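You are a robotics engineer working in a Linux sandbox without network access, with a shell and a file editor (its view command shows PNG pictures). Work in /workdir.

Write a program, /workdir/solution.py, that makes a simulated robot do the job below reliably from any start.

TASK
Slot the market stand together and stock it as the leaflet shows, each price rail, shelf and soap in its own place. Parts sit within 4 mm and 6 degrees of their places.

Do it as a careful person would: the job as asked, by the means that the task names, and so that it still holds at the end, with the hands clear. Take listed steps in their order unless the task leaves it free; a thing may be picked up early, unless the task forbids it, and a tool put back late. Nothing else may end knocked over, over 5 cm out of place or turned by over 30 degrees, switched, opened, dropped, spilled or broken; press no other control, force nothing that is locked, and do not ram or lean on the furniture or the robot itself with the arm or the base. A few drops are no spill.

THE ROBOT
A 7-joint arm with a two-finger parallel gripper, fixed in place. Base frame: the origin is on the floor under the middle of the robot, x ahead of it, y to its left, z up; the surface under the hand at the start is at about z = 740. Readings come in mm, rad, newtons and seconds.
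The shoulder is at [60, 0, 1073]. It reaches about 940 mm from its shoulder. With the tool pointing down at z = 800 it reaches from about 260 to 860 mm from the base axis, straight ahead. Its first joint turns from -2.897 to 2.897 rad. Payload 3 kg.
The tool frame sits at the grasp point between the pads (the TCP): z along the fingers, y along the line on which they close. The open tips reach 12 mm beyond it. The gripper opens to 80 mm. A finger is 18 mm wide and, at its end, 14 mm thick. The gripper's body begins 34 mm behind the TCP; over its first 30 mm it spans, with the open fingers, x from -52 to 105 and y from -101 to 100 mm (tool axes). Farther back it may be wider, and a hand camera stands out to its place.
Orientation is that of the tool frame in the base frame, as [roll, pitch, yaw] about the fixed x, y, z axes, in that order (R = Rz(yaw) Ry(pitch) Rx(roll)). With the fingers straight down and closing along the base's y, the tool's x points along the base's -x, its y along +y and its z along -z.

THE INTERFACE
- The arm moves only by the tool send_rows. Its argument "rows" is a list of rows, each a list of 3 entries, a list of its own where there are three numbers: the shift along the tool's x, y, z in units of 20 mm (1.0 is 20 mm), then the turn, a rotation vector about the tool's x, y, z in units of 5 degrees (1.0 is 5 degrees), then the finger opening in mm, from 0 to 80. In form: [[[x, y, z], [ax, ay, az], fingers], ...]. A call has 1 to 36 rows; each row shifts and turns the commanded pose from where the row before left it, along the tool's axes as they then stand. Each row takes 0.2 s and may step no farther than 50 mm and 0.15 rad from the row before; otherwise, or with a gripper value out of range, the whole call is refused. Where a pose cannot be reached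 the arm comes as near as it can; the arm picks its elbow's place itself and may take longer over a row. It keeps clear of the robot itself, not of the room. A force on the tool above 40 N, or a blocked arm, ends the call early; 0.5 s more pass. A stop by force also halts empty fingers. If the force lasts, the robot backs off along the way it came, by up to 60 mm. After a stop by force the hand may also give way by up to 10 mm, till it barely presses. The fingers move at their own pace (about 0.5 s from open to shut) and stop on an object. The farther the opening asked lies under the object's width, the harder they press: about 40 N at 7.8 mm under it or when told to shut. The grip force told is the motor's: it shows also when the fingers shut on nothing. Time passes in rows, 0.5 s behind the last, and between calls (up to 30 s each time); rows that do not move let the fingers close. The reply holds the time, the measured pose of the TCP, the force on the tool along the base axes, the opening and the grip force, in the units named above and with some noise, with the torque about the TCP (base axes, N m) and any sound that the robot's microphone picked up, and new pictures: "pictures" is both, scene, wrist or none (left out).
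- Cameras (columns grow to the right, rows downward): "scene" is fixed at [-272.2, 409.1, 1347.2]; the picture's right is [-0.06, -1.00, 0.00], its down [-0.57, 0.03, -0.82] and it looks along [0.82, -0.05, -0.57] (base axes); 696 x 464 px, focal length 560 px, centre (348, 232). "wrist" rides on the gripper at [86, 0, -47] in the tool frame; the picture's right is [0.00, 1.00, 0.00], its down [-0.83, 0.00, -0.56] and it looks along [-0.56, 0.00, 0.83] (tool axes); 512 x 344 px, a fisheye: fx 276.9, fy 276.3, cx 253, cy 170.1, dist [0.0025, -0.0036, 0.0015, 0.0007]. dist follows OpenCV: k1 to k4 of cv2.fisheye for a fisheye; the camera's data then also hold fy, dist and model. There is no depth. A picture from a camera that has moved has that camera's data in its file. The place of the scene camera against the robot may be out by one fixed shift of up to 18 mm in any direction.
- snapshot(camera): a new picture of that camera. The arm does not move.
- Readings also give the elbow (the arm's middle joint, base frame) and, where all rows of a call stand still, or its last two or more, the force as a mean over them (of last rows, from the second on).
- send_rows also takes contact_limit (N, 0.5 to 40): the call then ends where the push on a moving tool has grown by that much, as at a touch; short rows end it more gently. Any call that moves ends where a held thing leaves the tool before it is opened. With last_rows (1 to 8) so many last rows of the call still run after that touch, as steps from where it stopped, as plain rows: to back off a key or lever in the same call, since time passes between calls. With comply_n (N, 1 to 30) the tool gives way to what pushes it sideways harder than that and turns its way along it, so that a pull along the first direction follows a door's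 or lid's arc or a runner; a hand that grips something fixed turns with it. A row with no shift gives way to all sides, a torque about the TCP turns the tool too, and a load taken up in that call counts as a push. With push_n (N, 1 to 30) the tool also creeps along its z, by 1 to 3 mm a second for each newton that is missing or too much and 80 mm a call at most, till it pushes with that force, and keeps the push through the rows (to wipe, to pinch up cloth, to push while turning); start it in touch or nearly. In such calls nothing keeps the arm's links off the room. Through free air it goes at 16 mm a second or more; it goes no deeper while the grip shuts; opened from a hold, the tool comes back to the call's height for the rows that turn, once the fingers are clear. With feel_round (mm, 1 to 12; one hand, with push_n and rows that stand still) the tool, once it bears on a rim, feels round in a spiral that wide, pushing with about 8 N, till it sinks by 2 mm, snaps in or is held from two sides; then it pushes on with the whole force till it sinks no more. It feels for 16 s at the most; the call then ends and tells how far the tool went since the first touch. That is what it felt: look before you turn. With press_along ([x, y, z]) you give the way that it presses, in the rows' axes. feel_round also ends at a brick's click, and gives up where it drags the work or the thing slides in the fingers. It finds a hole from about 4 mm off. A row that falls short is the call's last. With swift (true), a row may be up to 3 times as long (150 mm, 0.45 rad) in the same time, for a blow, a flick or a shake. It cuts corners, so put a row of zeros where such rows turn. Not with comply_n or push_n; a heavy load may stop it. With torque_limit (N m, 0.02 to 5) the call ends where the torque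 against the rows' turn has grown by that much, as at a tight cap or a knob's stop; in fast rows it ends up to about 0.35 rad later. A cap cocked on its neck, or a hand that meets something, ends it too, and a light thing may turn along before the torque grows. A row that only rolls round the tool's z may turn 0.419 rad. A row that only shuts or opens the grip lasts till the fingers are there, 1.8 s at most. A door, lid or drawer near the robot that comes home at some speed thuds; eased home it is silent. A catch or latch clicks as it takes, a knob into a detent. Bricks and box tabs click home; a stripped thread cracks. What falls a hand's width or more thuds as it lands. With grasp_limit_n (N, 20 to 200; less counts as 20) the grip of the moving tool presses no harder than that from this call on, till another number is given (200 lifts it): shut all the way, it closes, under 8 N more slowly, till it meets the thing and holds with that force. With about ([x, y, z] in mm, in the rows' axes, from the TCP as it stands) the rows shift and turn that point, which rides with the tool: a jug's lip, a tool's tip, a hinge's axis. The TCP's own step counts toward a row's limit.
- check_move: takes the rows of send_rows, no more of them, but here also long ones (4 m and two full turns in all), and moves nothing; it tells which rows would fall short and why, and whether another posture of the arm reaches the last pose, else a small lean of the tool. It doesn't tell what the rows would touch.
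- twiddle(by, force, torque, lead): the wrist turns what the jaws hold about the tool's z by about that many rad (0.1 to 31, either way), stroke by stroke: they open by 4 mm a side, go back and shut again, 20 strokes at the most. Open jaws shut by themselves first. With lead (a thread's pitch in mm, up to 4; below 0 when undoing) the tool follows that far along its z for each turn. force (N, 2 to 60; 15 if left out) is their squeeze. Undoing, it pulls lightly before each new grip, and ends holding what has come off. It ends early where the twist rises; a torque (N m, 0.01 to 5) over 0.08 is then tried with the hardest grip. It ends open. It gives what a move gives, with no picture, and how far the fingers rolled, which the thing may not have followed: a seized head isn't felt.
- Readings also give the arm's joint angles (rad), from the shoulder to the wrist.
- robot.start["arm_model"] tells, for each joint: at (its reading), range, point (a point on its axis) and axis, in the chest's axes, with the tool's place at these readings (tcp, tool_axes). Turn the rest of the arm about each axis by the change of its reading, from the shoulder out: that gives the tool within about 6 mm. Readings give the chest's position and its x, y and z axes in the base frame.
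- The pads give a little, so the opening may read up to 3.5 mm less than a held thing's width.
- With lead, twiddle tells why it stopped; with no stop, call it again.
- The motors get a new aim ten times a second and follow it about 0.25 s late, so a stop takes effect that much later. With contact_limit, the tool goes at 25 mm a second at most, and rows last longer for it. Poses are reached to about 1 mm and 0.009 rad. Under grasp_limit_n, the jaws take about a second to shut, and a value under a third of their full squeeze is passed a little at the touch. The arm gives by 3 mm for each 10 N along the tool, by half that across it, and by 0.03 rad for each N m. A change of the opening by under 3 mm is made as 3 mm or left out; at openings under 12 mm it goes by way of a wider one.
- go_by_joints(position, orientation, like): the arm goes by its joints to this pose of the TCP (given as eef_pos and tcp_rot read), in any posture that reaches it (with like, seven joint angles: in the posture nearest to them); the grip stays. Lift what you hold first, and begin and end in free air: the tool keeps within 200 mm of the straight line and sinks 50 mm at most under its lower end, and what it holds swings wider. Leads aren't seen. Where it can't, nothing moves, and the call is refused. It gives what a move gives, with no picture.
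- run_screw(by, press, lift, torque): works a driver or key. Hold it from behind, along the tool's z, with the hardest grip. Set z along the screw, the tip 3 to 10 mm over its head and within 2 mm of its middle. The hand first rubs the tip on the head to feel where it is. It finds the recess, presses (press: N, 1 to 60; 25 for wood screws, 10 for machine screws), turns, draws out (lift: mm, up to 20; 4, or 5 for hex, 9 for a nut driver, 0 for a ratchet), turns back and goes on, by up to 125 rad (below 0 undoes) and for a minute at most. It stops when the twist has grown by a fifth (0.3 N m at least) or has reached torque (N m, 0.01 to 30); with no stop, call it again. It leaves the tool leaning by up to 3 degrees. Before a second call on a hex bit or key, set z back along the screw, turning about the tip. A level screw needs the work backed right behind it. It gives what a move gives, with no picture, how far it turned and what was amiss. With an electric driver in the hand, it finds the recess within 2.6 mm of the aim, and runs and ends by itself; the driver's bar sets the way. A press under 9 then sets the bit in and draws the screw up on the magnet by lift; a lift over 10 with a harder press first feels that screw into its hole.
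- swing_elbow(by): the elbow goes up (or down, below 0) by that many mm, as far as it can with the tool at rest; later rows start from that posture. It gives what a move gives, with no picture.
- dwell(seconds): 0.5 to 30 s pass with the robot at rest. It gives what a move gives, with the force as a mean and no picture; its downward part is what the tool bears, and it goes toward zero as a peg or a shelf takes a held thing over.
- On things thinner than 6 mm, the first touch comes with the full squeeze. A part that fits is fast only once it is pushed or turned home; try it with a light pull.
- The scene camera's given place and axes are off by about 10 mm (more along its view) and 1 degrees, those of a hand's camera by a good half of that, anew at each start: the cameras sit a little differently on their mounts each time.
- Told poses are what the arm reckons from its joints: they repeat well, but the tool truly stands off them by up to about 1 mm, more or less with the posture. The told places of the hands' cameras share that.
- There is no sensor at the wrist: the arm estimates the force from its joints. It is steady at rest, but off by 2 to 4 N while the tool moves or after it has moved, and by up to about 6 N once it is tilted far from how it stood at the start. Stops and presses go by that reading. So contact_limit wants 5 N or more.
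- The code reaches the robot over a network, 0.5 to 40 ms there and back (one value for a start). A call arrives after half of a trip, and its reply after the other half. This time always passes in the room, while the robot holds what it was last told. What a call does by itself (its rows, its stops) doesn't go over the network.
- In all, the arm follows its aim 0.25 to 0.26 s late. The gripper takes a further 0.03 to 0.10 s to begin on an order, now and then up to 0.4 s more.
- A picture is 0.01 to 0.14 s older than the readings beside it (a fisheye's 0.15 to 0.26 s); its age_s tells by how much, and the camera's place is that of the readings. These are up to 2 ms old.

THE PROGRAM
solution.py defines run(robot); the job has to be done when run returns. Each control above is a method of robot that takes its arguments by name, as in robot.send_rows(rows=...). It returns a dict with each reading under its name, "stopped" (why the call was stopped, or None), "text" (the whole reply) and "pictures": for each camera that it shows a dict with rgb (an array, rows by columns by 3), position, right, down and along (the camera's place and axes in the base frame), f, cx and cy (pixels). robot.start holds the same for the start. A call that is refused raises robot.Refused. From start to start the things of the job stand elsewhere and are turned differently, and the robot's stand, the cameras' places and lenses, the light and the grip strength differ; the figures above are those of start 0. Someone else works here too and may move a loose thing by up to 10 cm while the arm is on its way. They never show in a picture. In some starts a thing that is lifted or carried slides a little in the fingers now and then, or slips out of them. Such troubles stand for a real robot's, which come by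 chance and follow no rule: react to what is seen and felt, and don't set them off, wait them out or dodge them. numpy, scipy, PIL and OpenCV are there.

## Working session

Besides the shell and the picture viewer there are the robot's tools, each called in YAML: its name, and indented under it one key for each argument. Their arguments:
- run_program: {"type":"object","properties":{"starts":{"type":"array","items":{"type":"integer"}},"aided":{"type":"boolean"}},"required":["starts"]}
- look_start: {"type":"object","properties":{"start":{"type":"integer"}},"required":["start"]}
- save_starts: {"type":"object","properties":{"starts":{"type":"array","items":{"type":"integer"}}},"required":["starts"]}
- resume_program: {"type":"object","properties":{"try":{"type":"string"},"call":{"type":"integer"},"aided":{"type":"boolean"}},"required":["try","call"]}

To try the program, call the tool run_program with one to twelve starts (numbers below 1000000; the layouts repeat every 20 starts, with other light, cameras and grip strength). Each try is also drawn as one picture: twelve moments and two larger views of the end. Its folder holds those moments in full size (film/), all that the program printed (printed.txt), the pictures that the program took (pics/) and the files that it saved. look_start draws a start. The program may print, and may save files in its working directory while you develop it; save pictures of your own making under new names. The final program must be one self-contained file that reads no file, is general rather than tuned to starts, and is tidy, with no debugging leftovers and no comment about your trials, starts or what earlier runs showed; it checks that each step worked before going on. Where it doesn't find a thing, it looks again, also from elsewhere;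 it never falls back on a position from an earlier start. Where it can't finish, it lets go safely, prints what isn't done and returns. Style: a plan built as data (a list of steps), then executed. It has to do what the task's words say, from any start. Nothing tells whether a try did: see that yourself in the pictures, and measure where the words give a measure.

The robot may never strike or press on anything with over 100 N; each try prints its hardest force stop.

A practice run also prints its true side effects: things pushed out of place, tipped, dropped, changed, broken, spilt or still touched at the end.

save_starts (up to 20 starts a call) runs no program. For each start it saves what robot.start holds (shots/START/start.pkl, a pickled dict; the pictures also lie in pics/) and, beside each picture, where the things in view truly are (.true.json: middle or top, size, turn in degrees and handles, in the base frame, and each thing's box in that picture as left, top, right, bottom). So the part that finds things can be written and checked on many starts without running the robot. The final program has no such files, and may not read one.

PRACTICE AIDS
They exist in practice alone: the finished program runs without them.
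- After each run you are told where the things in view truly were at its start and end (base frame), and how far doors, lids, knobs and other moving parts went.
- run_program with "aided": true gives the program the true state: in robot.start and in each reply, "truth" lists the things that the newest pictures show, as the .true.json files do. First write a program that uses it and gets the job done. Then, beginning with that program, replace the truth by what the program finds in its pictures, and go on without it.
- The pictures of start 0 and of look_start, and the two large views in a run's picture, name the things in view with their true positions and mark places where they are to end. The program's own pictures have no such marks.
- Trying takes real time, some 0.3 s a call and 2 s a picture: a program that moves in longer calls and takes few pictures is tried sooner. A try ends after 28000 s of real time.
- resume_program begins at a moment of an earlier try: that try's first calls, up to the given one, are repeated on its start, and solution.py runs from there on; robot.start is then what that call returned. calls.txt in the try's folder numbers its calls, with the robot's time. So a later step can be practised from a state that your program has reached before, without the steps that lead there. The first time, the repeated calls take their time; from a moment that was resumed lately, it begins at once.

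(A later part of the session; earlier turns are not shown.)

```bash
cd /workdir; cat src/e_arm.py src/g_grips.py
```

```text
# ---------------------------------------------------------------- the arm

SHOULDER = np.array([60.0, 0.0, 1073.0])
DOWN = pose(pitch=180)
CAMERA_AT, CAMERA_DIP = np.array([86.0, 0.0, -47.0]), 55.8
FINGER_TIP, UPPER_ARM, FOREARM = 12.0, 327.0, 393.0
FOREARM_SHAPE = Shape([(-52, -52, -52), (52, 52, 330)], np.zeros((0, 6, 3)))


def hand_pose(point, heading, lean=0.0):
    """The tool at a point, its camera facing along `heading`, its body leaning to the camera's side."""
    return pose(*point, yaw=heading, pitch=-lean) @ DOWN


def bearing_of(point):
    return float(np.degrees(np.arctan2(point[1] - SHOULDER[1], point[0] - SHOULDER[0])))


def toward_robot(T, step=90):
    """A thing's pose, turned by steps until its y axis points most nearly away from the robot."""
    return T @ pose(yaw=step * np.round(wrap(bearing_of(T[:3, 3]) - 90 - yaw_of(T)) / step))


def wrist_of(T):
    """For a tool pose, the middle of the wrist and the wrist's turn."""
    x, y, _ = (SHOULDER - T[:3, 3]) @ T[:3, :3]
    turn = np.arctan2(y, x)
    return apply(T, (88 * np.cos(turn), 88 * np.sin(turn), -207)), np.degrees(turn)


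def forearm_slope(wrist):
    """How steeply the forearm rises from the wrist to the elbow, in degrees."""
    stretch = np.linalg.norm(wrist - SHOULDER)
    bend = np.arccos(np.clip((stretch ** 2 + FOREARM ** 2 - UPPER_ARM ** 2) / (2 * stretch * FOREARM), -1, 1))
    return np.degrees(bend + np.arcsin((SHOULDER[2] - wrist[2]) / stretch))


def forearm_pose(T):
    wrist = wrist_of(T)[0]
    return pose(*wrist, bearing_of(wrist), forearm_slope(wrist) - 90)


def reach_margin(T):
    """How far a tool pose lies within the arm's reach and its wrist's turn and bend, in mm or degrees."""
    wrist, turn = wrist_of(T)
    stretch = np.linalg.norm(wrist - SHOULDER)
    outward = np.degrees(np.arctan2(T[:2, 2] @ unit((wrist - SHOULDER)[:2]), -T[2, 2]))
    bend = 78 - forearm_slope(wrist) - outward
    return float(min(715 - stretch, stretch - 235, 158 - abs(wrap(turn - 45)), 2 * (bend + 24)))


def to_polar(T):
    """Radius, bearing and height, the heading against the bearing, pitch and roll."""
    roll, pitch, yaw = Rotation.from_matrix((T @ DOWN)[:3, :3]).as_euler("xyz", degrees=True)
    bearing = bearing_of(T[:3, 3])
    radius = np.linalg.norm((T[:3, 3] - SHOULDER)[:2])
    return np.array([radius, bearing, T[2, 3], wrap(yaw - bearing - 45) + 45, pitch, roll])


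def from_polar(radius, bearing, z, spin, pitch, roll):
    return pose(*SHOULDER[:2], 0, bearing) @ pose(radius, 0, z, spin, pitch, roll) @ DOWN


def within_reach(polar):
    """The same polar pose, drawn in or pushed out until the arm reaches it."""
    polar = polar.copy()
    while reach_margin(from_polar(*polar)) < 3 and abs(polar[0] - 550) > 10:
        polar[0] += 8 * np.sign(550 - polar[0])
    return polar


def sweep(a, b, step):
    """Tool poses from one polar pose to another, round the robot."""
    change = abs(b - a)
    length = np.linalg.norm([change[0], np.radians(change[1]) * max(a[0], b[0]), change[2]])
    turn = np.linalg.norm([abs(b[1] + b[3] - a[1] - a[3]), change[4], change[5]])
    count = int(max(length / step, turn / (step / 5))) + 1
    return [from_polar(*within_reach(polar)) for polar in np.linspace(a, b, count + 1)[1:-1]] + [from_polar(*b)]


def nearest_reached(T):
    return from_polar(*within_reach(to_polar(T)))


class Trouble(Exception):
    """Something didn't go as planned."""


class Arm:
    def __init__(self, robot):
        self.robot, self.reading, self.opening = robot, robot.start, 80.0
        self.least_opening = -np.inf      # below this the fingers have lost what they held

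    @property
    def tool(self):
        return pose(*self.reading["eef_pos"], *np.degrees(self.reading["tcp_rot"])[::-1])

    @property
    def empty(self):
        return self.reading["opening"] < self.least_opening

    def follow(self, poses, pause=0, **limits):
        """Pass through the poses, one row each; False if something stopped the arm."""
        poses = [self.tool, *poses]
        steps = [untwist(inv(a) @ b) for a, b in zip(poses, poses[1:])] + [np.zeros(6)] * pause
        rows = [[(s[:3] / 20).tolist(), (np.degrees(s[3:]) / 5).tolist(), float(self.opening)] for s in steps]
        for first in range(0, len(rows), 36):
            try:
                self.reading = self.robot.send_rows(rows=rows[first:first + 36], pictures="none", **limits)
            except self.robot.Refused as refusal:
                raise Trouble(f"a move was refused: {refusal}") from refusal
            if self.empty:
                raise Trouble("it has slipped out of the fingers")
            if self.reading["stopped"]:
                return False
        if rows and "push_n" not in limits and gap(self.tool, poses[-1]) > 12:
            raise Trouble("the arm fell short")
        return True

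    @property
    def twisted(self):
        """Whether the elbow or the wrist has wandered to one side."""
        return max(abs(self.reading["joint angles"][2]), abs(self.reading["joint angles"][4]) / 1.5) > 0.7

    def untwist_at(self, goal):
        """Go to a pose in free air with the elbow up and the wrist straight."""
        like = [float(np.radians(bearing_of(goal[:3, 3]))), 0.0, 0.0, 2.1, 0.0, 1.0, 0.0]
        angles = Rotation.from_matrix(goal[:3, :3]).as_euler("xyz")
        with suppress(self.robot.Refused):
            self.reading = self.robot.go_by_joints(position=goal[:3, 3].tolist(), orientation=angles.tolist(), like=like)

    def line(self, goal, step=25.0, pause=1, **limits):
        start = self.tool
        count = int(max(gap(start, goal) / step, turn_between(start, goal) / 6)) + 1
        return self.follow([between(start, goal, (i + 1) / count) for i in range(count)], pause, **limits)

    def settle(self, goal):
        """Go to a pose nearby and take up what the joints leave over."""
        for _ in range(4):
            if gap(self.tool, goal) < 0.25 and turn_between(self.tool, goal) < 0.1 or not self.line(goal):
                break

    def feel(self, goal, step=2.0, force=8.0):
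        """Go slowly until something is touched; True if nothing was."""
        return self.line(goal, step, 0, contact_limit=force)

    def feel_round(self):
        """Press down gently and circle until what is held sinks in."""
        self.follow([], 3, push_n=12, feel_round=4, press_along=(-UP @ self.tool[:3, :3]).tolist())

    def rise(self, height, step=12.0):
        return self.line(nearest_reached(raised(self.tool, height)), step)

    def back_off(self, distance):
        return self.line(nearest_reached(backed(self.tool, distance)), 12.0)

    def grip(self, opening, force=200.0):
        """Move the fingers; gives the opening that they reach."""
        self.opening, self.least_opening = opening, -np.inf
        self.follow([], 1, grasp_limit_n=force)
        self.follow([], 3)
        return self.reading["opening"]


# ---------------------------------------------------------------- the plan and the grips

# How far above its seat a part is clear of it.
ENTRY = {"panel": 15.0, "rail": 34.0, "sign": 36.0, "shelf": 8.0, "candle": 4.0, "soap": 4.0, "tin": 4.0}
GOODS = ("candle", "soap", "tin")
LOOSE = (*GOODS, "sign")              # what can stand on the bare table


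@dataclass(eq=False)
class Step:
    kind: str
    place: str
    seat: np.ndarray                  # in the base's frame
    guides: tuple                     # the parts that form the seat
    thing: Thing = None


def make_plan(wares, soaps):
    """The leaflet's steps, for the wares from the lowest tier up and the soaps from left to right."""
    tiers = {ware: (name, pose(0, y, GROOVE_FLOOR + z))
             for ware, name, y, z in zip(wares, ("lowest", "middle", "top"), RISERS, TREADS)}
    plan = [Step("panel", f"{side} groove", pose(x, 0, GROOVE_FLOOR), ("base",))
            for side, x in (("left", -GROOVE_X), ("right", GROOVE_X))]
    plan += [Step(f"{ware} rail", f"{name} slots", tier @ pose(0, SLOT_AT, -RAIL_HEIGHT), ("panel",))
             for ware, (name, tier) in tiers.items()]
    plan += [Step(f"{ware} shelf", f"{name} tabs", tier @ pose(0, TAB_AT), ("panel", f"{ware} rail"))
             for ware, (name, tier) in tiers.items()]
    plan += [Step("sign", "posts", pose(0, POST_SLOT_Y, GROOVE_FLOOR + POST_SLOT_FLOOR - SIGN_NOTCH), ("panel",))]
    goods = {"candle": ["candle"] * 2, "soap": [f"{colour} soap" for colour in soaps], "tin": ["tin"] * 3}
    for ware, kinds in goods.items():
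        name, tier = tiers[ware]
        plan += [Step(kind, f"pocket {i + 1} of the {name} shelf", tier @ pose(x, TAB_AT, POCKET_FLOOR),
                      (f"{ware} shelf",)) for i, (kind, x) in enumerate(zip(kinds, POCKETS[ware]))]
    return plan


@dataclass(eq=False)
class Grip:
    T: np.ndarray                     # the tool's pose in the part's frame
    width: float
    opening: float                    # before the grip and after it
    cost: float = 0.0
    least: float = 2.5                # the room that the hand needs


@cache
def usual_grips(kind):
    """Grips from above on a part that is the right way up."""
    family = kind.split()[-1]
    if family == "panel":
        grips = [Grip(hand_pose((0, y + TAB_AT, z - 3), 90, lean), 6, 26, (131 - z) / 20 + lean / 20)
                 for y, z in zip(RISERS, TREADS) for lean in (20, 28, 35, 42)]
        panel = [Thing(kind, SHAPES[kind], np.eye(4))]
        return [grip for grip in grips if clearance(hand_shape(26), grip.T, panel) > 6]
    if family == "rail":
        return [Grip(hand_pose((x, 0, RAIL_HEIGHT - 5), heading), 6, 18) for x, heading in ((-37, 0), (37, 180))]
    if family == "sign":
        return [Grip(hand_pose((side * x, 0, z), 90 + 90 * side, lean), 6, 18, lean / 10)
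                for side in (-1, 1) for x, z, lean in ((37, 71, 0), (44, 72, 20), (50, 72, 35))]
    if kind == "candle shelf":
        return [Grip(hand_pose((x, 0, FINGER_TIP + 2), heading), 50, 62) for x, heading in ((-37, 0), (37, 180))]
    if family == "shelf":
        y, wall, opening = (-20.9, 8.3, 20) if kind == "tin shelf" else (-18.0, 14.1, 22)
        return [Grip(hand_pose((0, y, POCKET_FLOOR + FINGER_TIP + 1.2), heading), wall, opening) for heading in (0, 180)]
    width, _, height = SHAPES[kind].high - SHAPES[kind].low
    z = max(height - 6, 20.5)
    grips = [Grip(hand_pose((0, 0, z), 90, lean), width, width + 8, abs(lean - 15) / 10) for lean in (0, 8, 15, 22)]
    if family == "soap":
        grips += [Grip(hand_pose((0, 0, z), 0, lean), 20, 30, 2) for lean in (0, 15)]
    return grips


# Where else a part can be pinched: the point, the axis along which the fingers close, the width and the opening.
PINCHES = {
    "panel": [((0, 78, 158), 1, 24, 44), *(((0, y, z), 0, 6, 26) for y, z in ((-13, 85), (39, 125), (78, 165)))],
    "rail": [*(((x, 0, 17), 2, 34, 48) for x in (0, 50)), *(((x, 0, 27), 1, 6, 20) for x in (0, 50, 100))],
    "sign": [((87, 0, 37), 2, 73, 80), *(((x, 0, z), 1, 6, 20) for x, z in ((0, 72), (60, 68), (100, 58)))],
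    "shelf": [((x, 0, 4.5), 1, 50, 64) for x in (0, 45, 90)],
    "soap": [((0, 0, z), axis, width, width + 10) for z in (18, 32) for axis, width in ((0, 40), (1, 20))],
    "candle": [((0, 0, z), 1, 40, 50) for z in (18, 32)],
    "tin": [((0, 0, z), 1, 36, 46) for z in (12, 20)],
}


@cache
def all_grips(kind):
    """Also the pinches, from each side on which the part may lie and at any lean."""
    shape, grips = SHAPES[kind], list(usual_grips(kind))
    part = [Thing(kind, shape, np.eye(4))]
    for (point, axis, width, opening), side in itertools.product(PINCHES[kind.split()[-1]], QUARTER_TURNS):
        for lean in range(-45, 46, 15) if side[axis, 1] else ():
            tips = apply(hand_pose((0, 0, 0), 0, lean), [(-9, 0, FINGER_TIP), (9, 0, FINGER_TIP)])
            frame = shifted(side, point)
            T = frame @ hand_pose((0, 0, max(0.0, shape.lowest(inv(frame)) + 0.8 - tips[:, 2].min())), 0, lean)
            if shape.round or clearance(hand_shape(opening), T, part) > -1 and clearance(hand_shape(100), T, part) > 2.5:
                lever = np.linalg.norm(point - shape.middle)
                grips.append(Grip(T, width, opening, 8 + abs(lean) / 15 + lever / 20, -0.5))
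    return grips


@cache
def turns_of(kind):
    """The turns about its own upright that leave a part looking the same."""
    step = 15 if SHAPES[kind].round else 360 if kind == "panel" else 180
    return [pose(yaw=turn) for turn in range(0, 360, step)]


def hand_cost(bench, grip, T, least, *but):
    """How awkward a grip is on a part at T; infinite if it can't be had."""
    tool = T @ grip.T
    if tool[2, 2] > -0.57:
        return np.inf
    reach = min(reach_margin(near) for near in (tool, raised(tool, 35), backed(tool, 32)))
    if reach < 0:
        return np.inf
    cost = 15 / (reach + 4) + 6 * sum(gap(tool, bad) < 12 and turn_between(tool, bad) < 10 for bad in bench.shunned)
    for near in (tool, raised(tool, 6), backed(tool, 20), raised(tool, 40)):
        room = bench.arm_room(near, grip.opening, *but, floor=-3.0)
        if room < least:
            return np.inf
        cost += 8 / (max(room, 0) + 1)
    return cost


class Place:
    """A pose that a thing has or may be given, and what each grip costs there."""

    def __init__(self, bench, thing, T, *ignored, least=2.5):
        self.T, self.poses = T, [T @ turn for turn in turns_of(thing.kind)]
        self.cost = lambda grip, T: hand_cost(bench, grip, T, min(least, grip.least), thing, *ignored)
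        self.way = cache(self.best_way)

    def best_way(self, grip):
        """The least cost, and the one of the thing's like poses that has it."""
        return min(((self.cost(grip, T), T) for T in self.poses), key=lambda way: way[0])

    def allows(self, grips):
        return any(self.cost(grip, T) < np.inf for grip in grips for T in self.poses)


@dataclass
class Move:
    cost: float
    grip: Grip
    start: np.ndarray                 # the part's poses
    end: np.ndarray


def link(start, end, grips):
    """The best move from one place to another; None if there is none."""
    moves = [Move(grip.cost + start.way(grip)[0] + end.way(grip)[0], grip, start.way(grip)[1], end.way(grip)[1])
             for grip in grips if start.way(grip)[0] < np.inf]
    return min((move for move in moves if move.cost < np.inf), key=lambda move: move.cost, default=None)


def route(start, spots, grips, leads_on):
    """The first of the fewest moves, from spot to spot, that end on one which leads on; None if there are none."""
    reached = [(start, None)]
    for _ in range(3):
        sources, reached, left = reached, [], []
        for spot in spots:
            first = next((first or move for source, first in sources
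                          for move in [link(source, spot, grips)] if move), None)
            if first is None:
                left.append(spot)
            elif leads_on(spot.T):
                return first
            elif sum(np.allclose(other.T[2], spot.T[2], atol=0.1) for other, _ in reached) < 6:
                reached.append((spot, first))
        spots = left
    return None


def reachable(kind, T, margin):
    return any(min(reach_margin(T @ grip.T), reach_margin(raised(T @ grip.T, 35))) > margin
               for grip in usual_grips(kind))


def hook_poses(tip):
    """Tool poses that lean toward the robot, with the fingers' lowest edge at the origin of `tip`."""
    poses = [hand_pose((0, 0, 0), heading, lean) for heading, lean in ((-90, -20), (-90, -30), (-90, -40), (90, 15))]
    return [tip @ shifted(T, -min(apply(T, [(-9, 0, FINGER_TIP), (9, 0, FINGER_TIP)]), key=lambda p: p[2]))
            for T in poses]
```

```bash
cd /workdir; cat src/f_bench.py
```

```text
# ---------------------------------------------------------------- the table and what stands on it

TABLE = 740.0
REST_HEIGHT = {"panel": RACK_FLOOR, "rail": RACK_FLOOR, "sign": RACK_FLOOR, "shelf": 14.0, "leaflet": 45.0}
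LEAST_SCORE = {"base": 1.0, "shelf": 0.7, "rail": 0.55, "sign": 0.55}
KIT = ["panel pair", "sign", *(f"{ware} rail" for ware in POCKETS), "candle shelf", "soap shelf", "tin shelf",
       *(f"{colour} soap" for colour in SOAPS), *["candle"] * 2, *["tin"] * 3]
RESTING = spread_of(4, 4, 0.3, 0.1, 0.1, 4)
ASTRAY = spread_of(14, 14, 0, 0, 0, 4)
GOODS_TOP = 46.0
RACKS = {"pair": block(90, 200, 20), "rail": block(240, 30, 12), "sign": block(240, 30, 12), "shelf": block(124, 80, 13)}


class Bench:
    """What is known of the table, and the looks and moves that rest on that."""

    def __init__(self, robot):
        self.robot, self.arm = robot, Arm(robot)
        self.mount, self.scene_mount, self.table = np.zeros(6), np.zeros(6), TABLE
        self.tint = self.outline = self.base = self.panel_rack = None
        self.things, self.missing = [], list(KIT)
        self.slots = []                               # of the racks, each with its x along it
        self.shunned = []                             # tool poses that have brought trouble
        self.held = self.hold = self.grasp = None     # the thing in the hand, its pose in the tool frame, the grip

    def besides(self, *these):
        return [thing for thing in self.things if thing not in these and thing is not self.held]

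    def on_table(self, spots, margin=-25.0):
        return (spots @ self.outline.equations[:, :2].T + self.outline.equations[:, 2]).max(-1) < -margin

    def room(self, shape, T, *but, floor=0.0):
        """The room between a shape at T and the table or anything on it."""
        return min(shape.lowest(T) - self.table - floor, clearance(shape, T, self.besides(*but)))

    def arm_room(self, tool, opening, *but, floor=0.0):
        return min(self.room(hand_shape(round(opening)), tool, *but, floor=floor),
                   clearance(FOREARM_SHAPE, forearm_pose(tool), self.besides(*but)))

    def hand_room(self, tool, floor=0.0):
        """The room round the arm and what it holds, with the tool at that pose."""
        room = self.arm_room(tool, self.arm.reading["opening"], floor=floor)
        return min(room, self.room(self.held.shape, tool @ self.hold, floor=floor)) if self.held else room

    def travel(self, goal):
        """Go to a tool pose by the lowest way that keeps clear of everything, also of moved goods."""
        a, b = to_polar(self.arm.tool), to_polar(goal)
        first, last = ((min(18.0, self.hand_room(T)) - 1, 0.0) for T in (self.arm.tool, goal))
        cruise = 20.0, GOODS_TOP
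        ways = [([a, b], [min(first, last) if gap(self.arm.tool, goal) < 90 else cruise])]
        for rise, inward in itertools.product((0, 30, 60, 100, 150, 220), (0, 70)):
            tops = [within_reach(np.r_[end[0] - inward, end[1], max(a[2], b[2]) + rise, end[3:]]) for end in (a, b)]
            ways.append(([a, *tops, b], [first, cruise, last]))
        best = -np.inf
        for corners, needs in ways:
            legs = [sweep(p, q, 30.0) for p, q in zip(corners, corners[1:])]
            spare = min(self.hand_room(T, floor) - need for leg, (need, floor) in zip(legs, needs) for T in leg)
            if spare > best:
                best, path = spare, [T for leg in legs for T in leg + leg[-1:]]
            if spare >= 0:
                break
        if not self.arm.follow(path):
            raise Trouble(f"the arm was {self.arm.reading['stopped']}")

    def straighten_arm(self):
        """Bring a wandered elbow back, at a place where this barely moves the hand."""
        if self.arm.twisted:
            goal = from_polar(490, to_polar(self.arm.tool)[1], TABLE + 390, 0, 0, 0)
            with suppress(Trouble):
                self.travel(goal)
            self.arm.untwist_at(goal)

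    def scene(self, shot=None):
        view = View(shot or self.robot.snapshot(camera="scene")["pictures"]["scene"], self.scene_mount, self.arm.tool)
        classify(view, table_tint([view]))
        return view

    def picture(self):
        self.arm.follow([], 2)
        shot = self.robot.snapshot(camera="wrist")["pictures"]["wrist"]
        view = View(shot, self.mount, self.arm.tool, self.arm.reading["opening"])
        if self.tint is not None:
            classify(view, self.tint)
        return view

    def look_at(self, point, turn=0.0, dip=65.0, distance=280.0):
        """Take a picture of a point, from the robot's side or `turn` degrees round from it."""
        for flatter, farther, share in sorted(itertools.product((0, 10, -10, 20), (0, 50, 110), (1, 0.5, 0)),
                                              key=lambda c: abs(c[0]) * 4 + c[1] - 150 * c[2]):
            heading = bearing_of(point) + turn * share
            T = hand_pose((0, 0, 0), heading, CAMERA_DIP - dip + flatter)
            eye = apply(pose(*point, heading, dip - flatter), (-distance - farther, 0, 0))
            T = shifted(T, eye - apply(T, CAMERA_AT))
            if reach_margin(T) > 0 and self.hand_room(T) > 20:
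                self.travel(T)
                break
        return self.picture()

    def look_down(self, radius, bearing):
        """A picture from high above the table."""
        self.travel(from_polar(*within_reach(np.array([radius, bearing, TABLE + 350, 0, 14, 0]))))
        return self.picture()

    def rest(self, kind):
        family = kind.split()[-1]
        return pose(z=self.table + REST_HEIGHT.get(family, 0.0), roll=60.0 if family == "leaflet" else 0.0)

    def candidates(self, kind, views, lost=None, margin=-25.0):
        corners = self.outline.points[self.outline.vertices]
        rest, low, high = self.rest(kind), corners.min(0) + margin, corners.max(0) - margin
        if lost:
            rest, low, high = pose(z=lost.T[2, 3]), lost.T[:2, 3] - 135, lost.T[:2, 3] + 135
        found = search(views, SHAPES[kind], rest, low, high, lambda spots: self.on_table(spots, margin))
        return [(score, T) for score, T in found if score > LEAST_SCORE.get(kind.split()[-1], 0.4)]

    def spot(self, kind, views, lost=None):
        """The pose of a thing that is none of the known ones, or that of a lost thing; else None."""
        shape, others, best = SHAPES[kind], self.besides(lost), (0.0, None)
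        solid = [t for t in others if t.family != "rack" or kind.split()[-1] not in REST_HEIGHT]
        for score, T in self.candidates(kind, views, lost):
            racks = self.rack_of(kind, T) if T[2, 3] > self.table + 2 else []
            fit = fit_widely(views, shape, T, RESTING, ASTRAY * (shape.radius > 50), others + racks)
            if fit.share > 0.7 and fit.good and clearance(shape, fit.T, solid) > -2.5 and score + fit.share > best[0]:
                best = score + fit.share, fit.T
        return best[1]

    def survey(self):
        """Look the table over, calibrate the hand camera and find everything."""
        scene = self.scene(self.robot.start["pictures"]["scene"])
        spots = scene.on_level(np.argwhere(bluish(scene.smooth))[:, ::-1], TABLE) - SHOULDER
        spots = spots[np.linalg.norm(spots[:, :2], axis=1) < 850]
        bearing = np.mean(np.percentile(np.degrees(np.arctan2(spots[:, 1], spots[:, 0])), (1, 99))) if len(spots) else 0
        self.arm.line(raised(self.arm.tool, TABLE + 350 - self.arm.tool[2, 3]))
        views = []
        for turns in ((30, 0, -30), (-60, 60), (90, -90)):
            views += [self.look_down(540, bearing + turn) for turn in turns]
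            self.learn_table(views)
            found = [(score * sum(fit.merit for fit in base_fits(views, T, 0) if fit.share > 0.7), T)
                     for score, T in self.candidates("base", views)]
            merit, T = max(found, key=lambda entry: entry[0], default=(0, None))
            if merit > 80:
                break
        else:
            raise Trouble("the base is nowhere to be seen")
        views = self.calibrate_on(T, views)
        self.learn_table(views)
        self.find_kit(views)
        align(scene, self.things, self.base.middle)
        return views

    def learn_table(self, views):
        self.tint, spots = table_tint(views), []
        for view in views:
            classify(view, self.tint)
            bare = cv2.erode((view.classes["table"] > 0.8).astype(np.uint8), np.ones((5, 5)))
            spots.append(view.on_level(np.argwhere(bare)[::5, ::-1], self.table)[:, :2])
        spots = np.vstack(spots)
        spots = spots[np.linalg.norm(spots - SHOULDER[:2], axis=1) < 1150]
        if len(spots) < 100:
            raise Trouble("the table is nowhere to be seen")
        self.outline = ConvexHull(spots)

    def calibrate_on(self, T, views):
        """Calibrate the camera on the base, whose height is felt with the fingertips."""
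        top = apply(T, (0, 0, 20))
        views = views + [self.look_at(top, *how, 300) for how in ((-75, 66), (0, 50), (85, 66), (0, 72))]
        self.arm.grip(0)
        self.travel(hand_pose(top + 45 * UP, bearing_of(top)))
        if self.arm.feel(raised(self.arm.tool, -70), 1.5, 6.0):
            raise Trouble("the base isn't where it was seen")
        self.table = self.arm.tool[2, 3] - FINGER_TIP - 20
        self.arm.line(raised(self.arm.tool, 40))
        self.arm.grip(80)
        for stage in range(3):
            fits = base_fits(views, T, stage)
            clear = [(view, fit.T) for view, fit in zip(views, fits) if fit.share > 0.8 and fit.count > 100]
            if len(clear) < 2:
                raise Trouble("the base doesn't show clearly")
            T = calibrate(*zip(*clear), self.table, 0.2)[0]
        self.base = Thing("base", SHAPES["base"], T, np.eye(4))
        self.things.append(self.base)
        return views

    def find_kit(self, views):
        """Find the missing parts in the views, or else from elsewhere."""
        bearing = bearing_of(self.base.middle)
        for radius, turn in [(None, 0), *itertools.product((400, 720), (35, 5, -25))]:
            views = views if radius is None else [self.look_down(radius, bearing + turn)]
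            for kind in list(self.missing) if views else []:
                T = self.spot(kind, views)
                if T is not None:
                    self.missing.remove(kind)
                    self.add(kind, T)
            if not self.missing:
                break

    def rack_of(self, kind, T):
        family = kind.split()[-1]
        return [Thing("rack", RACKS[family], upright(T, self.table))] if family in RACKS else []

    def add(self, kind, T):
        """Note a thing and the rack that it rests in."""
        self.things += self.rack_of(kind, T)
        if kind == "panel pair":
            self.panel_rack = self.things[-1]
            self.things += [Thing("panel", SHAPES["panel"], T @ pose(x, 0, RACK_FLOOR))
                            for x in (-PANEL_PITCH / 2, PANEL_PITCH / 2)]
        else:
            self.things.append(Thing(kind, SHAPES[kind], toward_robot(T, 180)))

    def read_leaflet(self, views):
        """The wares from the lowest tier up, and the soaps from left to right."""
        shape, bearing = SHAPES["leaflet"], bearing_of(self.base.middle)
        leaflet = Thing("leaflet", shape, None)
        for turn in (0, 15, -15, 30, -30):
            readings = []
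            for _, T in self.candidates("leaflet", views, margin=-80.0):
                fit = fit_edges(views, shape, T, spread_of(8, 4, 6, 1, 3, 3), about=T @ pose(*shape.middle[:2]))
                readings.append((*read_plan(views, fit.T), fit.T))
            quality, wares, soaps, T = max(readings, key=lambda reading: reading[0], default=(0,) * 4)
            if quality > 0.4:
                leaflet.T = T
                self.things = [*self.besides(leaflet), leaflet]
            if quality > 0.6:
                return wares, soaps
            ahead = apply(pose(*SHOULDER[:2], self.table + 45, bearing + turn), (880, 0, 0))
            views = [self.look_at(T[:3, 3] if quality > 0.4 else ahead, turn, 48, 280 if quality > 0.4 else 400)]
        raise Trouble("the leaflet can't be read")


def base_fits(views, T, stage):
    """The base as each view alone shows it; each stage of the calibration allows less slack."""
    slack, reaches = ((1.0, (16, 12, 8, 4, 2, 2)), (0.4, (8, 4, 3, 2, 2)), (0.1, (4, 3, 2, 2)))[stage]
    return [fit_edges([view], SHAPES["base"], T, slack * spread_of(15, 15, 15, 2, 2, 3), (), reaches, slack=12.0)
            for view in views]


def read_plan(views, T):
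    """The order of the tiers and of the soaps that best fits the leaflet's view from above."""
    @cache
    def shown(colour, x, tier):
        dot = apply(T, level(oblong(x, RISERS[tier] + TAB_AT, 12, 3) * PLAN_SCALE, 0))
        hits, count = np.sum([np.sum(sample(view, colour, dot), -1) for view in views], 0)
        return hits / max(count, 1)

    def quality(wares, soaps):
        dots = {"tin": ["yellow"] * 3, "candle": ["lilac"] * 2, "soap": soaps}
        return min(np.mean([shown(colour, x, tier) for colour, x in zip(dots[ware], POCKETS[ware])])
                   for tier, ware in enumerate(wares))

    return max((quality(wares, soaps), wares, soaps)
               for wares in itertools.permutations(POCKETS) for soaps in itertools.permutations(SOAPS))
```

```bash
cd /workdir; cat src/h_hand.py src/i_job.py
```

```text
# ---------------------------------------------------------------- measuring, taking and putting

NUDGES = ((0, 0), (0, 0), (4, 0), (-4, 0))
SEATED = spread_of(1, 1, 1, 0.7, 0.7, 0.7)


def in_place(thing, T):
    """Whether the pose T is, with some margin, as good as the thing's own."""
    off = untwist(inv(thing.T) @ T) * [1, 1, 1, 1, 1, not thing.shape.round]
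    return np.linalg.norm(off[:3]) < 3.2 and np.linalg.norm(off[3:]) < np.radians(4.5)


class Handler(Bench):
    """Takes parts and puts them down, by eye and by feel."""

    def stand(self):
        return [thing for thing in self.besides() if thing.seat is not None]

    def loose(self, *but):
        return [thing for thing in self.besides(*but) if thing.family in LOOSE and thing.seat is None]

    def fit_stand(self, views, parts, sigma, span=np.zeros(6), T=None):
        shape = joined([(part.shape, part.seat) for part in parts])
        T = self.base.T if T is None else T
        others = [Thing(t.kind, t.shape, t.T if t.seat is None else T @ t.seat) for t in self.besides(*parts)]
        if self.held:
            others += [Thing("held", self.held.shape, view.tool @ self.hold) for view in views]
        return fit_widely(views, shape, T, sigma, span, others)

    def move_stand(self, T):
        for part in self.stand():
            part.T = T @ part.seat

    def measure_stand(self, views):
        """Note where the stand is now; False if it has been moved."""
        known = self.base.T
        fit = self.fit_stand(views, self.stand(), RESTING * [0.6, 0.6, 1, 1, 1, 0.3])
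        if fit.share < 0.75 or not fit.good:
            fit = self.find_stand()
        self.move_stand(upright(fit.T, self.table))
        return gap(known, fit.T) < 8 and turn_between(known, fit.T) < 3

    def find_stand(self):
        """Look for the stand from farther off."""
        shape = joined([(part.shape, part.seat) for part in self.stand()])
        known, near, views = self.base.T, self.base.T[:2, 3], []
        for turns in ((-30, 30), (0, 70)):
            views += [self.look_at(self.base.middle, turn, 65, 400) for turn in turns]
            found = search(views, shape, pose(z=self.table), near - 135, near + 135, self.on_table, 3)
            best = best_of(self.fit_stand(views, self.stand(), RESTING, ASTRAY, turned_like(T, known))
                           for T in (known, *(T for _, T in found)))
            if best.good and best.share > 0.68:
                return best
        raise Trouble("the stand can't be made out")

    def measure(self, thing, views, span=ASTRAY):
        """Note where a thing at rest is now; False if the views don't show it there."""
        fit = fit_widely(views, thing.shape, thing.T, RESTING, span, self.besides(thing))
        if fit.good and fit.share > 0.63:
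            thing.T = fit.T
            return True
        return False

    def measure_hold(self, view):
        """Note how the held part sits between the fingers, where it may have slid or swung."""
        sigma = spread_of(1.5, 0.3, 1.5, 1.0 if self.held.family == "shelf" else 0.2, 1.5, 0.2)
        hand = Thing("hand", hand_shape(round(view.opening)), np.eye(4))
        fit = fit_widely([view.from_tool(), self.scene().from_tool()], self.held.shape, self.hold, sigma,
                         spread_of(12, 0, 12, 0, 10, 0), [hand], np.eye(4))
        if fit.good:
            self.hold = fit.T

    def find_again(self, thing):
        """Look for a thing round where it was last known; if it isn't there, note it as missing."""
        for turn, dip in ((0, 75), (60, 60), (-60, 60)):
            T = self.spot(thing.kind, [self.look_at(thing.middle, turn, dip, 330)], thing)
            if T is not None:
                thing.T = T if thing.family == "panel" else turned_like(T, thing.T)
                return
        self.things.remove(thing)
        self.missing.append(thing.kind)

    def take(self, thing, grip, T):
        """Look at a thing from just above it, grip it and lift it."""
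        thing.T, views = T, []
        self.straighten_arm()
        for height, opening in ((85, 80), (32, grip.opening)):
            self.arm.grip(opening)
            self.travel(nearest_reached(raised(thing.T @ grip.T, height)))
            views.append(self.picture())
            if not self.measure(thing, views, ASTRAY * (len(views) == 1)):
                self.find_again(thing)
                raise Trouble(f"the {thing.kind} isn't where it was")
        goal = thing.T @ grip.T
        self.arm.line(raised(goal, 24))
        if not self.arm.feel(goal, 3.0) and gap(self.arm.tool, goal) > 2.5:
            raise Trouble(f"the fingers met something on their way to the {thing.kind}")
        self.arm.settle(goal)
        if not -4.5 < self.arm.grip(0, grip.force) - grip.width < 2.5:
            self.arm.grip(grip.opening)
            raise Trouble(f"the fingers missed the {thing.kind}")
        slide = (inv(goal) @ self.arm.tool)[:3, 3] * [1, 0, 1]
        self.held, self.hold, self.grasp = thing, inv(grip.T @ pose(*slide)), grip
        self.arm.least_opening = grip.width / 2
        if not self.arm.rise(30, 6.0):
            raise Trouble(f"the {thing.kind} didn't come up")

    def lower(self, goal, entry):
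        """Feel the held part down to the pose `goal`, from `entry` above it; True once it is there."""
        tool = goal @ inv(self.hold)
        if gap(self.arm.tool, tool) > entry + 20:
            self.travel(raised(tool, entry + 8))
        self.arm.settle(raised(tool, entry + 2))
        self.arm.feel(raised(tool, -4), 1.5)
        if self.arm.tool[2, 3] - tool[2, 3] > 1.8:
            self.arm.feel_round()
        return self.arm.tool[2, 3] - tool[2, 3] < max(2.8, min(entry / 3, 6.0))

    def let_go(self):
        self.arm.rise(0.7)
        thing, self.held = self.held, None
        thing.T = self.arm.tool @ self.hold
        self.arm.grip(self.grasp.opening)
        self.arm.rise(35)

    def insert(self, step):
        """Bring the held part over its seat, measure both, and feel it home."""
        entry = ENTRY[self.held.family]
        guides = [part for part in self.stand() if part.kind in step.guides]
        for height, nudge in [(50, None), *((8, nudge) for nudge in NUDGES)]:
            self.travel(nearest_reached(raised(self.base.T @ step.seat, entry + height) @ inv(self.hold)))
            view = self.picture()
            self.measure_hold(view)
            if not self.measure_stand([view]):
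                raise Trouble("the stand has been moved")
            if nudge:
                fit = self.fit_stand([view], guides, spread_of(1, 1, 0.3, 0.1, 0.1, 0.3))
                goal = (fit.T if fit.good else self.base.T) @ step.seat
                if self.lower(goal @ pose(*nudge), entry):
                    return self.let_go()
                self.arm.rise(entry + 8 - (self.arm.tool @ self.hold - goal)[2, 3], 6.0)
        raise Trouble(f"the {step.kind} doesn't go in")

    def set_down(self, spot):
        """Stand the held part on the table or in its rack."""
        thing = self.held
        self.travel(nearest_reached(raised(spot, 60) @ inv(self.hold)))
        self.measure_hold(self.picture())
        self.lower(spot, 18.0 if 2 < spot[2, 3] - self.table < 8 else 4.0)
        self.let_go()
        thing.T = upright(thing.T, spot[2, 3])

    def sits(self, thing, views):
        """Whether a part shows in its seat, in these views or further ones; if not, note where it shows."""
        for turn in (None, -45, 50):
            if turn is not None:
                views = [*views[-2:], self.look_at(thing.middle, turn, 50, 230)]
            fit = fit_edges(views, thing.shape, thing.T, SEATED, self.besides(thing), (3, 2, 2, 2))
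            if fit.good and fit.share > 0.7 and in_place(thing, fit.T):
                return True
        fit = fit_widely(views, thing.shape, thing.T, 4 * SEATED, 8 * SEATED, self.besides(thing))
        if fit.good and in_place(thing, fit.T):
            return True
        thing.T, thing.seat = fit.T, None
        return False

    def drag(self, thing, tip, opening, distance):
        """Hook the fingers in at `tip`, a pose on the thing, and draw it that far toward the robot."""
        pull = -distance * tip[:3, 1]
        grips = [Grip(T, 0, opening) for T in hook_poses(np.eye(4))]
        costs = [hand_cost(self, grip, tip, 25, least=-1.0) for grip in grips]
        if min(costs) == np.inf:
            raise Trouble(f"the {thing.kind} is out of reach")
        goal = tip @ grips[int(np.argmin(costs))].T
        self.arm.grip(opening)
        self.travel(raised(goal, 25))
        self.arm.settle(raised(goal, 18))
        if not self.arm.feel(goal, 1.0, 6.0):
            self.arm.rise(1.2)
        self.arm.feel(shifted(self.arm.tool, pull), 3.0, 25.0)
        self.arm.line(shifted(self.arm.tool, 3 * tip[:3, 1] + 35 * UP), 8.0)
        self.arm.grip(80)


# ---------------------------------------------------------------- doing the job


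class Builder(Handler):
    """Carries out the plan, and makes way where a part can't go to its seat as things stand."""

    def __init__(self, robot):
        super().__init__(robot)
        self.plan = []

    def needed_space(self, thing):
        """The stand as it will be, and the hand where the parts still to come will have it."""
        parts, hands = [], []
        for step in self.plan:
            parts.append(Thing(step.kind, SHAPES[step.kind], self.base.T @ step.seat))
            if step.thing is None and parts[-1].family not in LOOSE:
                starts = [other.T for other in self.besides(thing) if other.kind == step.kind]
                hands += [Thing("hand", hand_shape(30), T @ grip.T)
                          for T in (parts[-1].T, *starts) for grip in grips_for(step.kind)]
        return parts, hands

    def free_spots(self, thing, avoid):
        """Poses with room for a thing on the panels' empty rack or the bare table, the near and roomy ones first."""
        others = [*self.besides(thing), *avoid]
        on_rack = [self.panel_rack.T @ pose(0, y, 20, turn) for y in (0, -30, 30, -55, 55) for turn in (90, -90)]
        on_rack = [T for T in on_rack if clearance(thing.shape, T, [t for t in others if t is not self.panel_rack]) > 14]
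        points = np.vstack([apply(other.T, other.shape.skin) for other in others])
        taken = cKDTree(points[points[:, 2] < self.table + thing.shape.high[2] + 10, :2])
        spots = lattice((*self.base.T[:2, 3] - 520, -180), (*self.base.T[:2, 3] + 520, 160), 20)
        spots = spots[self.on_table(spots[:, :2], 25) & (np.linalg.norm(spots[:, :2] - SHOULDER[:2], axis=1) < 900)]
        poses = turned_to(pose(z=self.table), spots)
        foot = lattice(thing.shape.low * [1, 1, 0], thing.shape.high * [1, 1, 0], 25)
        feet = apply_each(poses, foot)[..., :2]
        room = taken.query(feet, distance_upper_bound=50)[0].min(1).clip(max=50) * self.on_table(feet, 15).all(1)
        cost = np.linalg.norm(spots[:, :2] - thing.T[:2, 3], axis=1) - 8 * room
        return [*on_rack * (thing.kind == "sign"), *poses[room > 14][np.argsort(cost[room > 14])]]

    def set_aside(self, thing, keep_clear=()):
        """Stand a thing on a free spot of the table from which it can go to its seat."""
        step = next(step for step in self.plan if step.kind == thing.kind and step.thing is None)
        parts, hands = self.needed_space(thing)
        ways = ways_to_take(self, thing)[:6]
        for spot in self.free_spots(thing, [*hands, *keep_clear]):
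            for _, grip, T in ways:
                if hand_cost(self, grip, spot, 30, thing, least=4.0) < np.inf:
                    way = best_way(self, Thing(thing.kind, thing.shape, spot), self.base.T @ step.seat, thing)
                    if way and clearance(hand_shape(round(way[1].opening)), way[2] @ way[1].T, parts) > 8:
                        self.take(thing, grip, T)
                        return self.set_down(spot)
        raise Trouble(f"the {thing.kind} can't be set aside")

    def draw_shelf_nearer(self, shelf):
        """Slide a shelf along its bars until the hand can reach down on it."""
        if not self.measure(shelf, [self.look_at(shelf.middle)]):
            self.find_again(shelf)
        T, others = toward_robot(shelf.T), [thing for thing in self.besides(shelf) if thing.family != "rack"]
        distance = 5
        while (not reachable(shelf.kind, T @ pose(y=-distance), 14)
               and clearance(shelf.shape, T @ pose(y=-distance - 5), others) > 5 and distance < 110):
            distance += 5
        pocket = min(POCKETS[shelf.kind.split()[0]], key=abs)
        self.drag(shelf, T @ pose(pocket, -3, POCKET_FLOOR + 1.1), 0, distance + 6)
        shelf.T = T @ pose(y=-distance)

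    def place_base(self):
        """Choose the stand's front, and draw the base nearer if a seat is out of reach."""
        def pull_needed(T):
            along = toward_robot(T)[:3, 1]
            return next((d for d in range(0, 70, 5) if all(
                reachable(step.kind, shifted(T, -d * along) @ step.seat, 10) for step in self.plan)), 70)

        def cost(T):
            aside = abs(wrap(yaw_of(T) + 90 - bearing_of(T[:3, 3])))
            blocked = sum(min(hand_cost(self, grip, T @ step.seat, 30, *self.loose(), least=1.0)
                              for grip in grips_for(step.kind)) == np.inf for step in self.plan)
            return aside / 5 + pull_needed(T) + 5 * blocked + 500 * (aside > 115)

        self.move_stand(min((self.base.T @ pose(yaw=turn) for turn in (0, 180)), key=cost))
        distance = pull_needed(self.base.T)
        if distance:
            T = toward_robot(self.base.T)
            after = Thing("base", self.base.shape, shifted(self.base.T, -distance * T[:3, 1]))
            for thing in self.loose():
                if clearance(thing.shape, thing.T, [after]) < 8:
                    self.set_aside(thing, [after])
            self.measure_stand([self.look_at(self.base.middle)])
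            T = toward_robot(self.base.T)
            depth = apply(inv(T) @ self.base.T, self.base.shape.skin)[:, 1].max()
            self.drag(self.base, T @ pose(0, depth + 13, 9), 80, distance + 7)
            self.move_stand(shifted(self.base.T, -distance * T[:3, 1]))
            self.measure_stand([self.look_at(self.base.middle)])

    def make_way(self, thing, goal):
        """Do something about a thing that can't be taken to its seat as it stands."""
        if thing.family == "shelf" and not reachable(thing.kind, toward_robot(thing.T), 4):
            return self.draw_shelf_nearer(thing)
        if thing.family in GOODS and ways_to_take(self, thing):
            return self.set_aside(thing)
        loose = self.loose(thing)
        way = best_way(self, thing, goal, *loose) or next(iter(ways_to_take(self, thing, *loose)), None)
        if way:
            hands = [Thing("hand", hand_shape(round(way[1].opening)), T @ way[1].T) for T in (way[2], goal)]
            for other in sorted(loose, key=lambda other: clearance(other.shape, other.T, hands))[:1]:
                return self.set_aside(other, hands)
        raise Trouble(f"the {thing.kind} can't be reached")

    def attempt(self, step):
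        """Put a step's part in its seat, or do the next thing that this needs."""
        if step.kind in self.missing:
            self.find_kit([])
        if len(self.stand()) == 1:
            self.place_base()
        goal = self.base.T @ step.seat
        things = [thing for thing in self.things if thing.kind == step.kind and thing.seat is None]
        if not things:
            raise Trouble(f"no {step.kind} is to be seen")
        ways = [(*way, thing) for thing in things for way in [best_way(self, thing, goal)] if way]
        if not ways:
            return self.make_way(things[0], goal)
        _, grip, T, thing = min(ways, key=lambda way: way[0])
        self.take(thing, grip, T)
        self.insert(step)
        step.thing, thing.seat, thing.T = thing, step.seat, self.base.T @ step.seat
        self.arm.grip(80)
        self.check([step], [self.look_at(thing.middle, 25, 55, 260)])

    def check(self, steps, views):
        """Take back the steps whose parts the views don't show in their seats."""
        self.measure_stand(views)
        for step in steps:
            if not self.sits(step.thing, views):
                print(f"The {step.kind} doesn't sit right.")
                step.thing = None

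    def recover(self):
        """Get the hand free after trouble, and see where its part has gone."""
        thing = self.held
        if thing and not self.arm.empty:
            self.arm.rise(20, 6.0)
            self.set_down(thing.T)
        elif thing:
            self.held, thing.T = None, upright(self.arm.tool @ self.hold, self.table)
            self.arm.grip(self.grasp.opening)
            self.arm.rise(40)
            self.arm.grip(80)
            self.find_again(thing)
        else:
            self.arm.rise(40)

    def carry_out(self):
        """Do the first step that isn't done, until all are and a last look confirms it."""
        troubled, tries = False, {step: 0 for step in self.plan}
        while troubled or any(step.thing is None for step in self.plan):
            step = next((step for step in self.plan if step.thing is None), self.plan[-1])
            tries[step] += 1
            if tries[step] > 14:
                raise Trouble(f"the {step.kind} can't be put in place")
            try:
                if troubled:
                    self.recover()
                    troubled = False
                else:
                    self.attempt(step)
                if all(step.thing for step in self.plan):
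                    self.check(self.plan, [self.look_at(self.base.middle + 90 * UP, turn, 55, 330) for turn in (-25, 25)])
            except Trouble as trouble:
                print(f"{step.kind}: {trouble}")
                troubled = True

    def withdraw(self):
        """Set down what is still held, and take the hand clear."""
        if self.held and not self.arm.empty:
            self.arm.feel(raised(self.arm.tool, self.table - self.arm.tool[2, 3]), 4.0, 6.0)
        self.held = None
        self.arm.grip(min(80.0, self.arm.reading["opening"] + 12))
        self.arm.rise(60)
        self.travel(from_polar(450, to_polar(self.arm.tool)[1], TABLE + 380, 0, 0, 0))


def run(robot):
    builder = Builder(robot)
    try:
        builder.plan = make_plan(*builder.read_leaflet(builder.survey()))
        builder.carry_out()
    except Trouble as trouble:
        print(f"Giving up: {trouble}")
    with suppress(Trouble):
        builder.withdraw()
    undone = [f"{step.kind} ({step.place})" for step in builder.plan if step.thing is None]
    if builder.plan and not undone:
        print("The stand is built and stocked.")
    else:
        print("Not done:", ", ".join(undone) or "the whole stand")
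```

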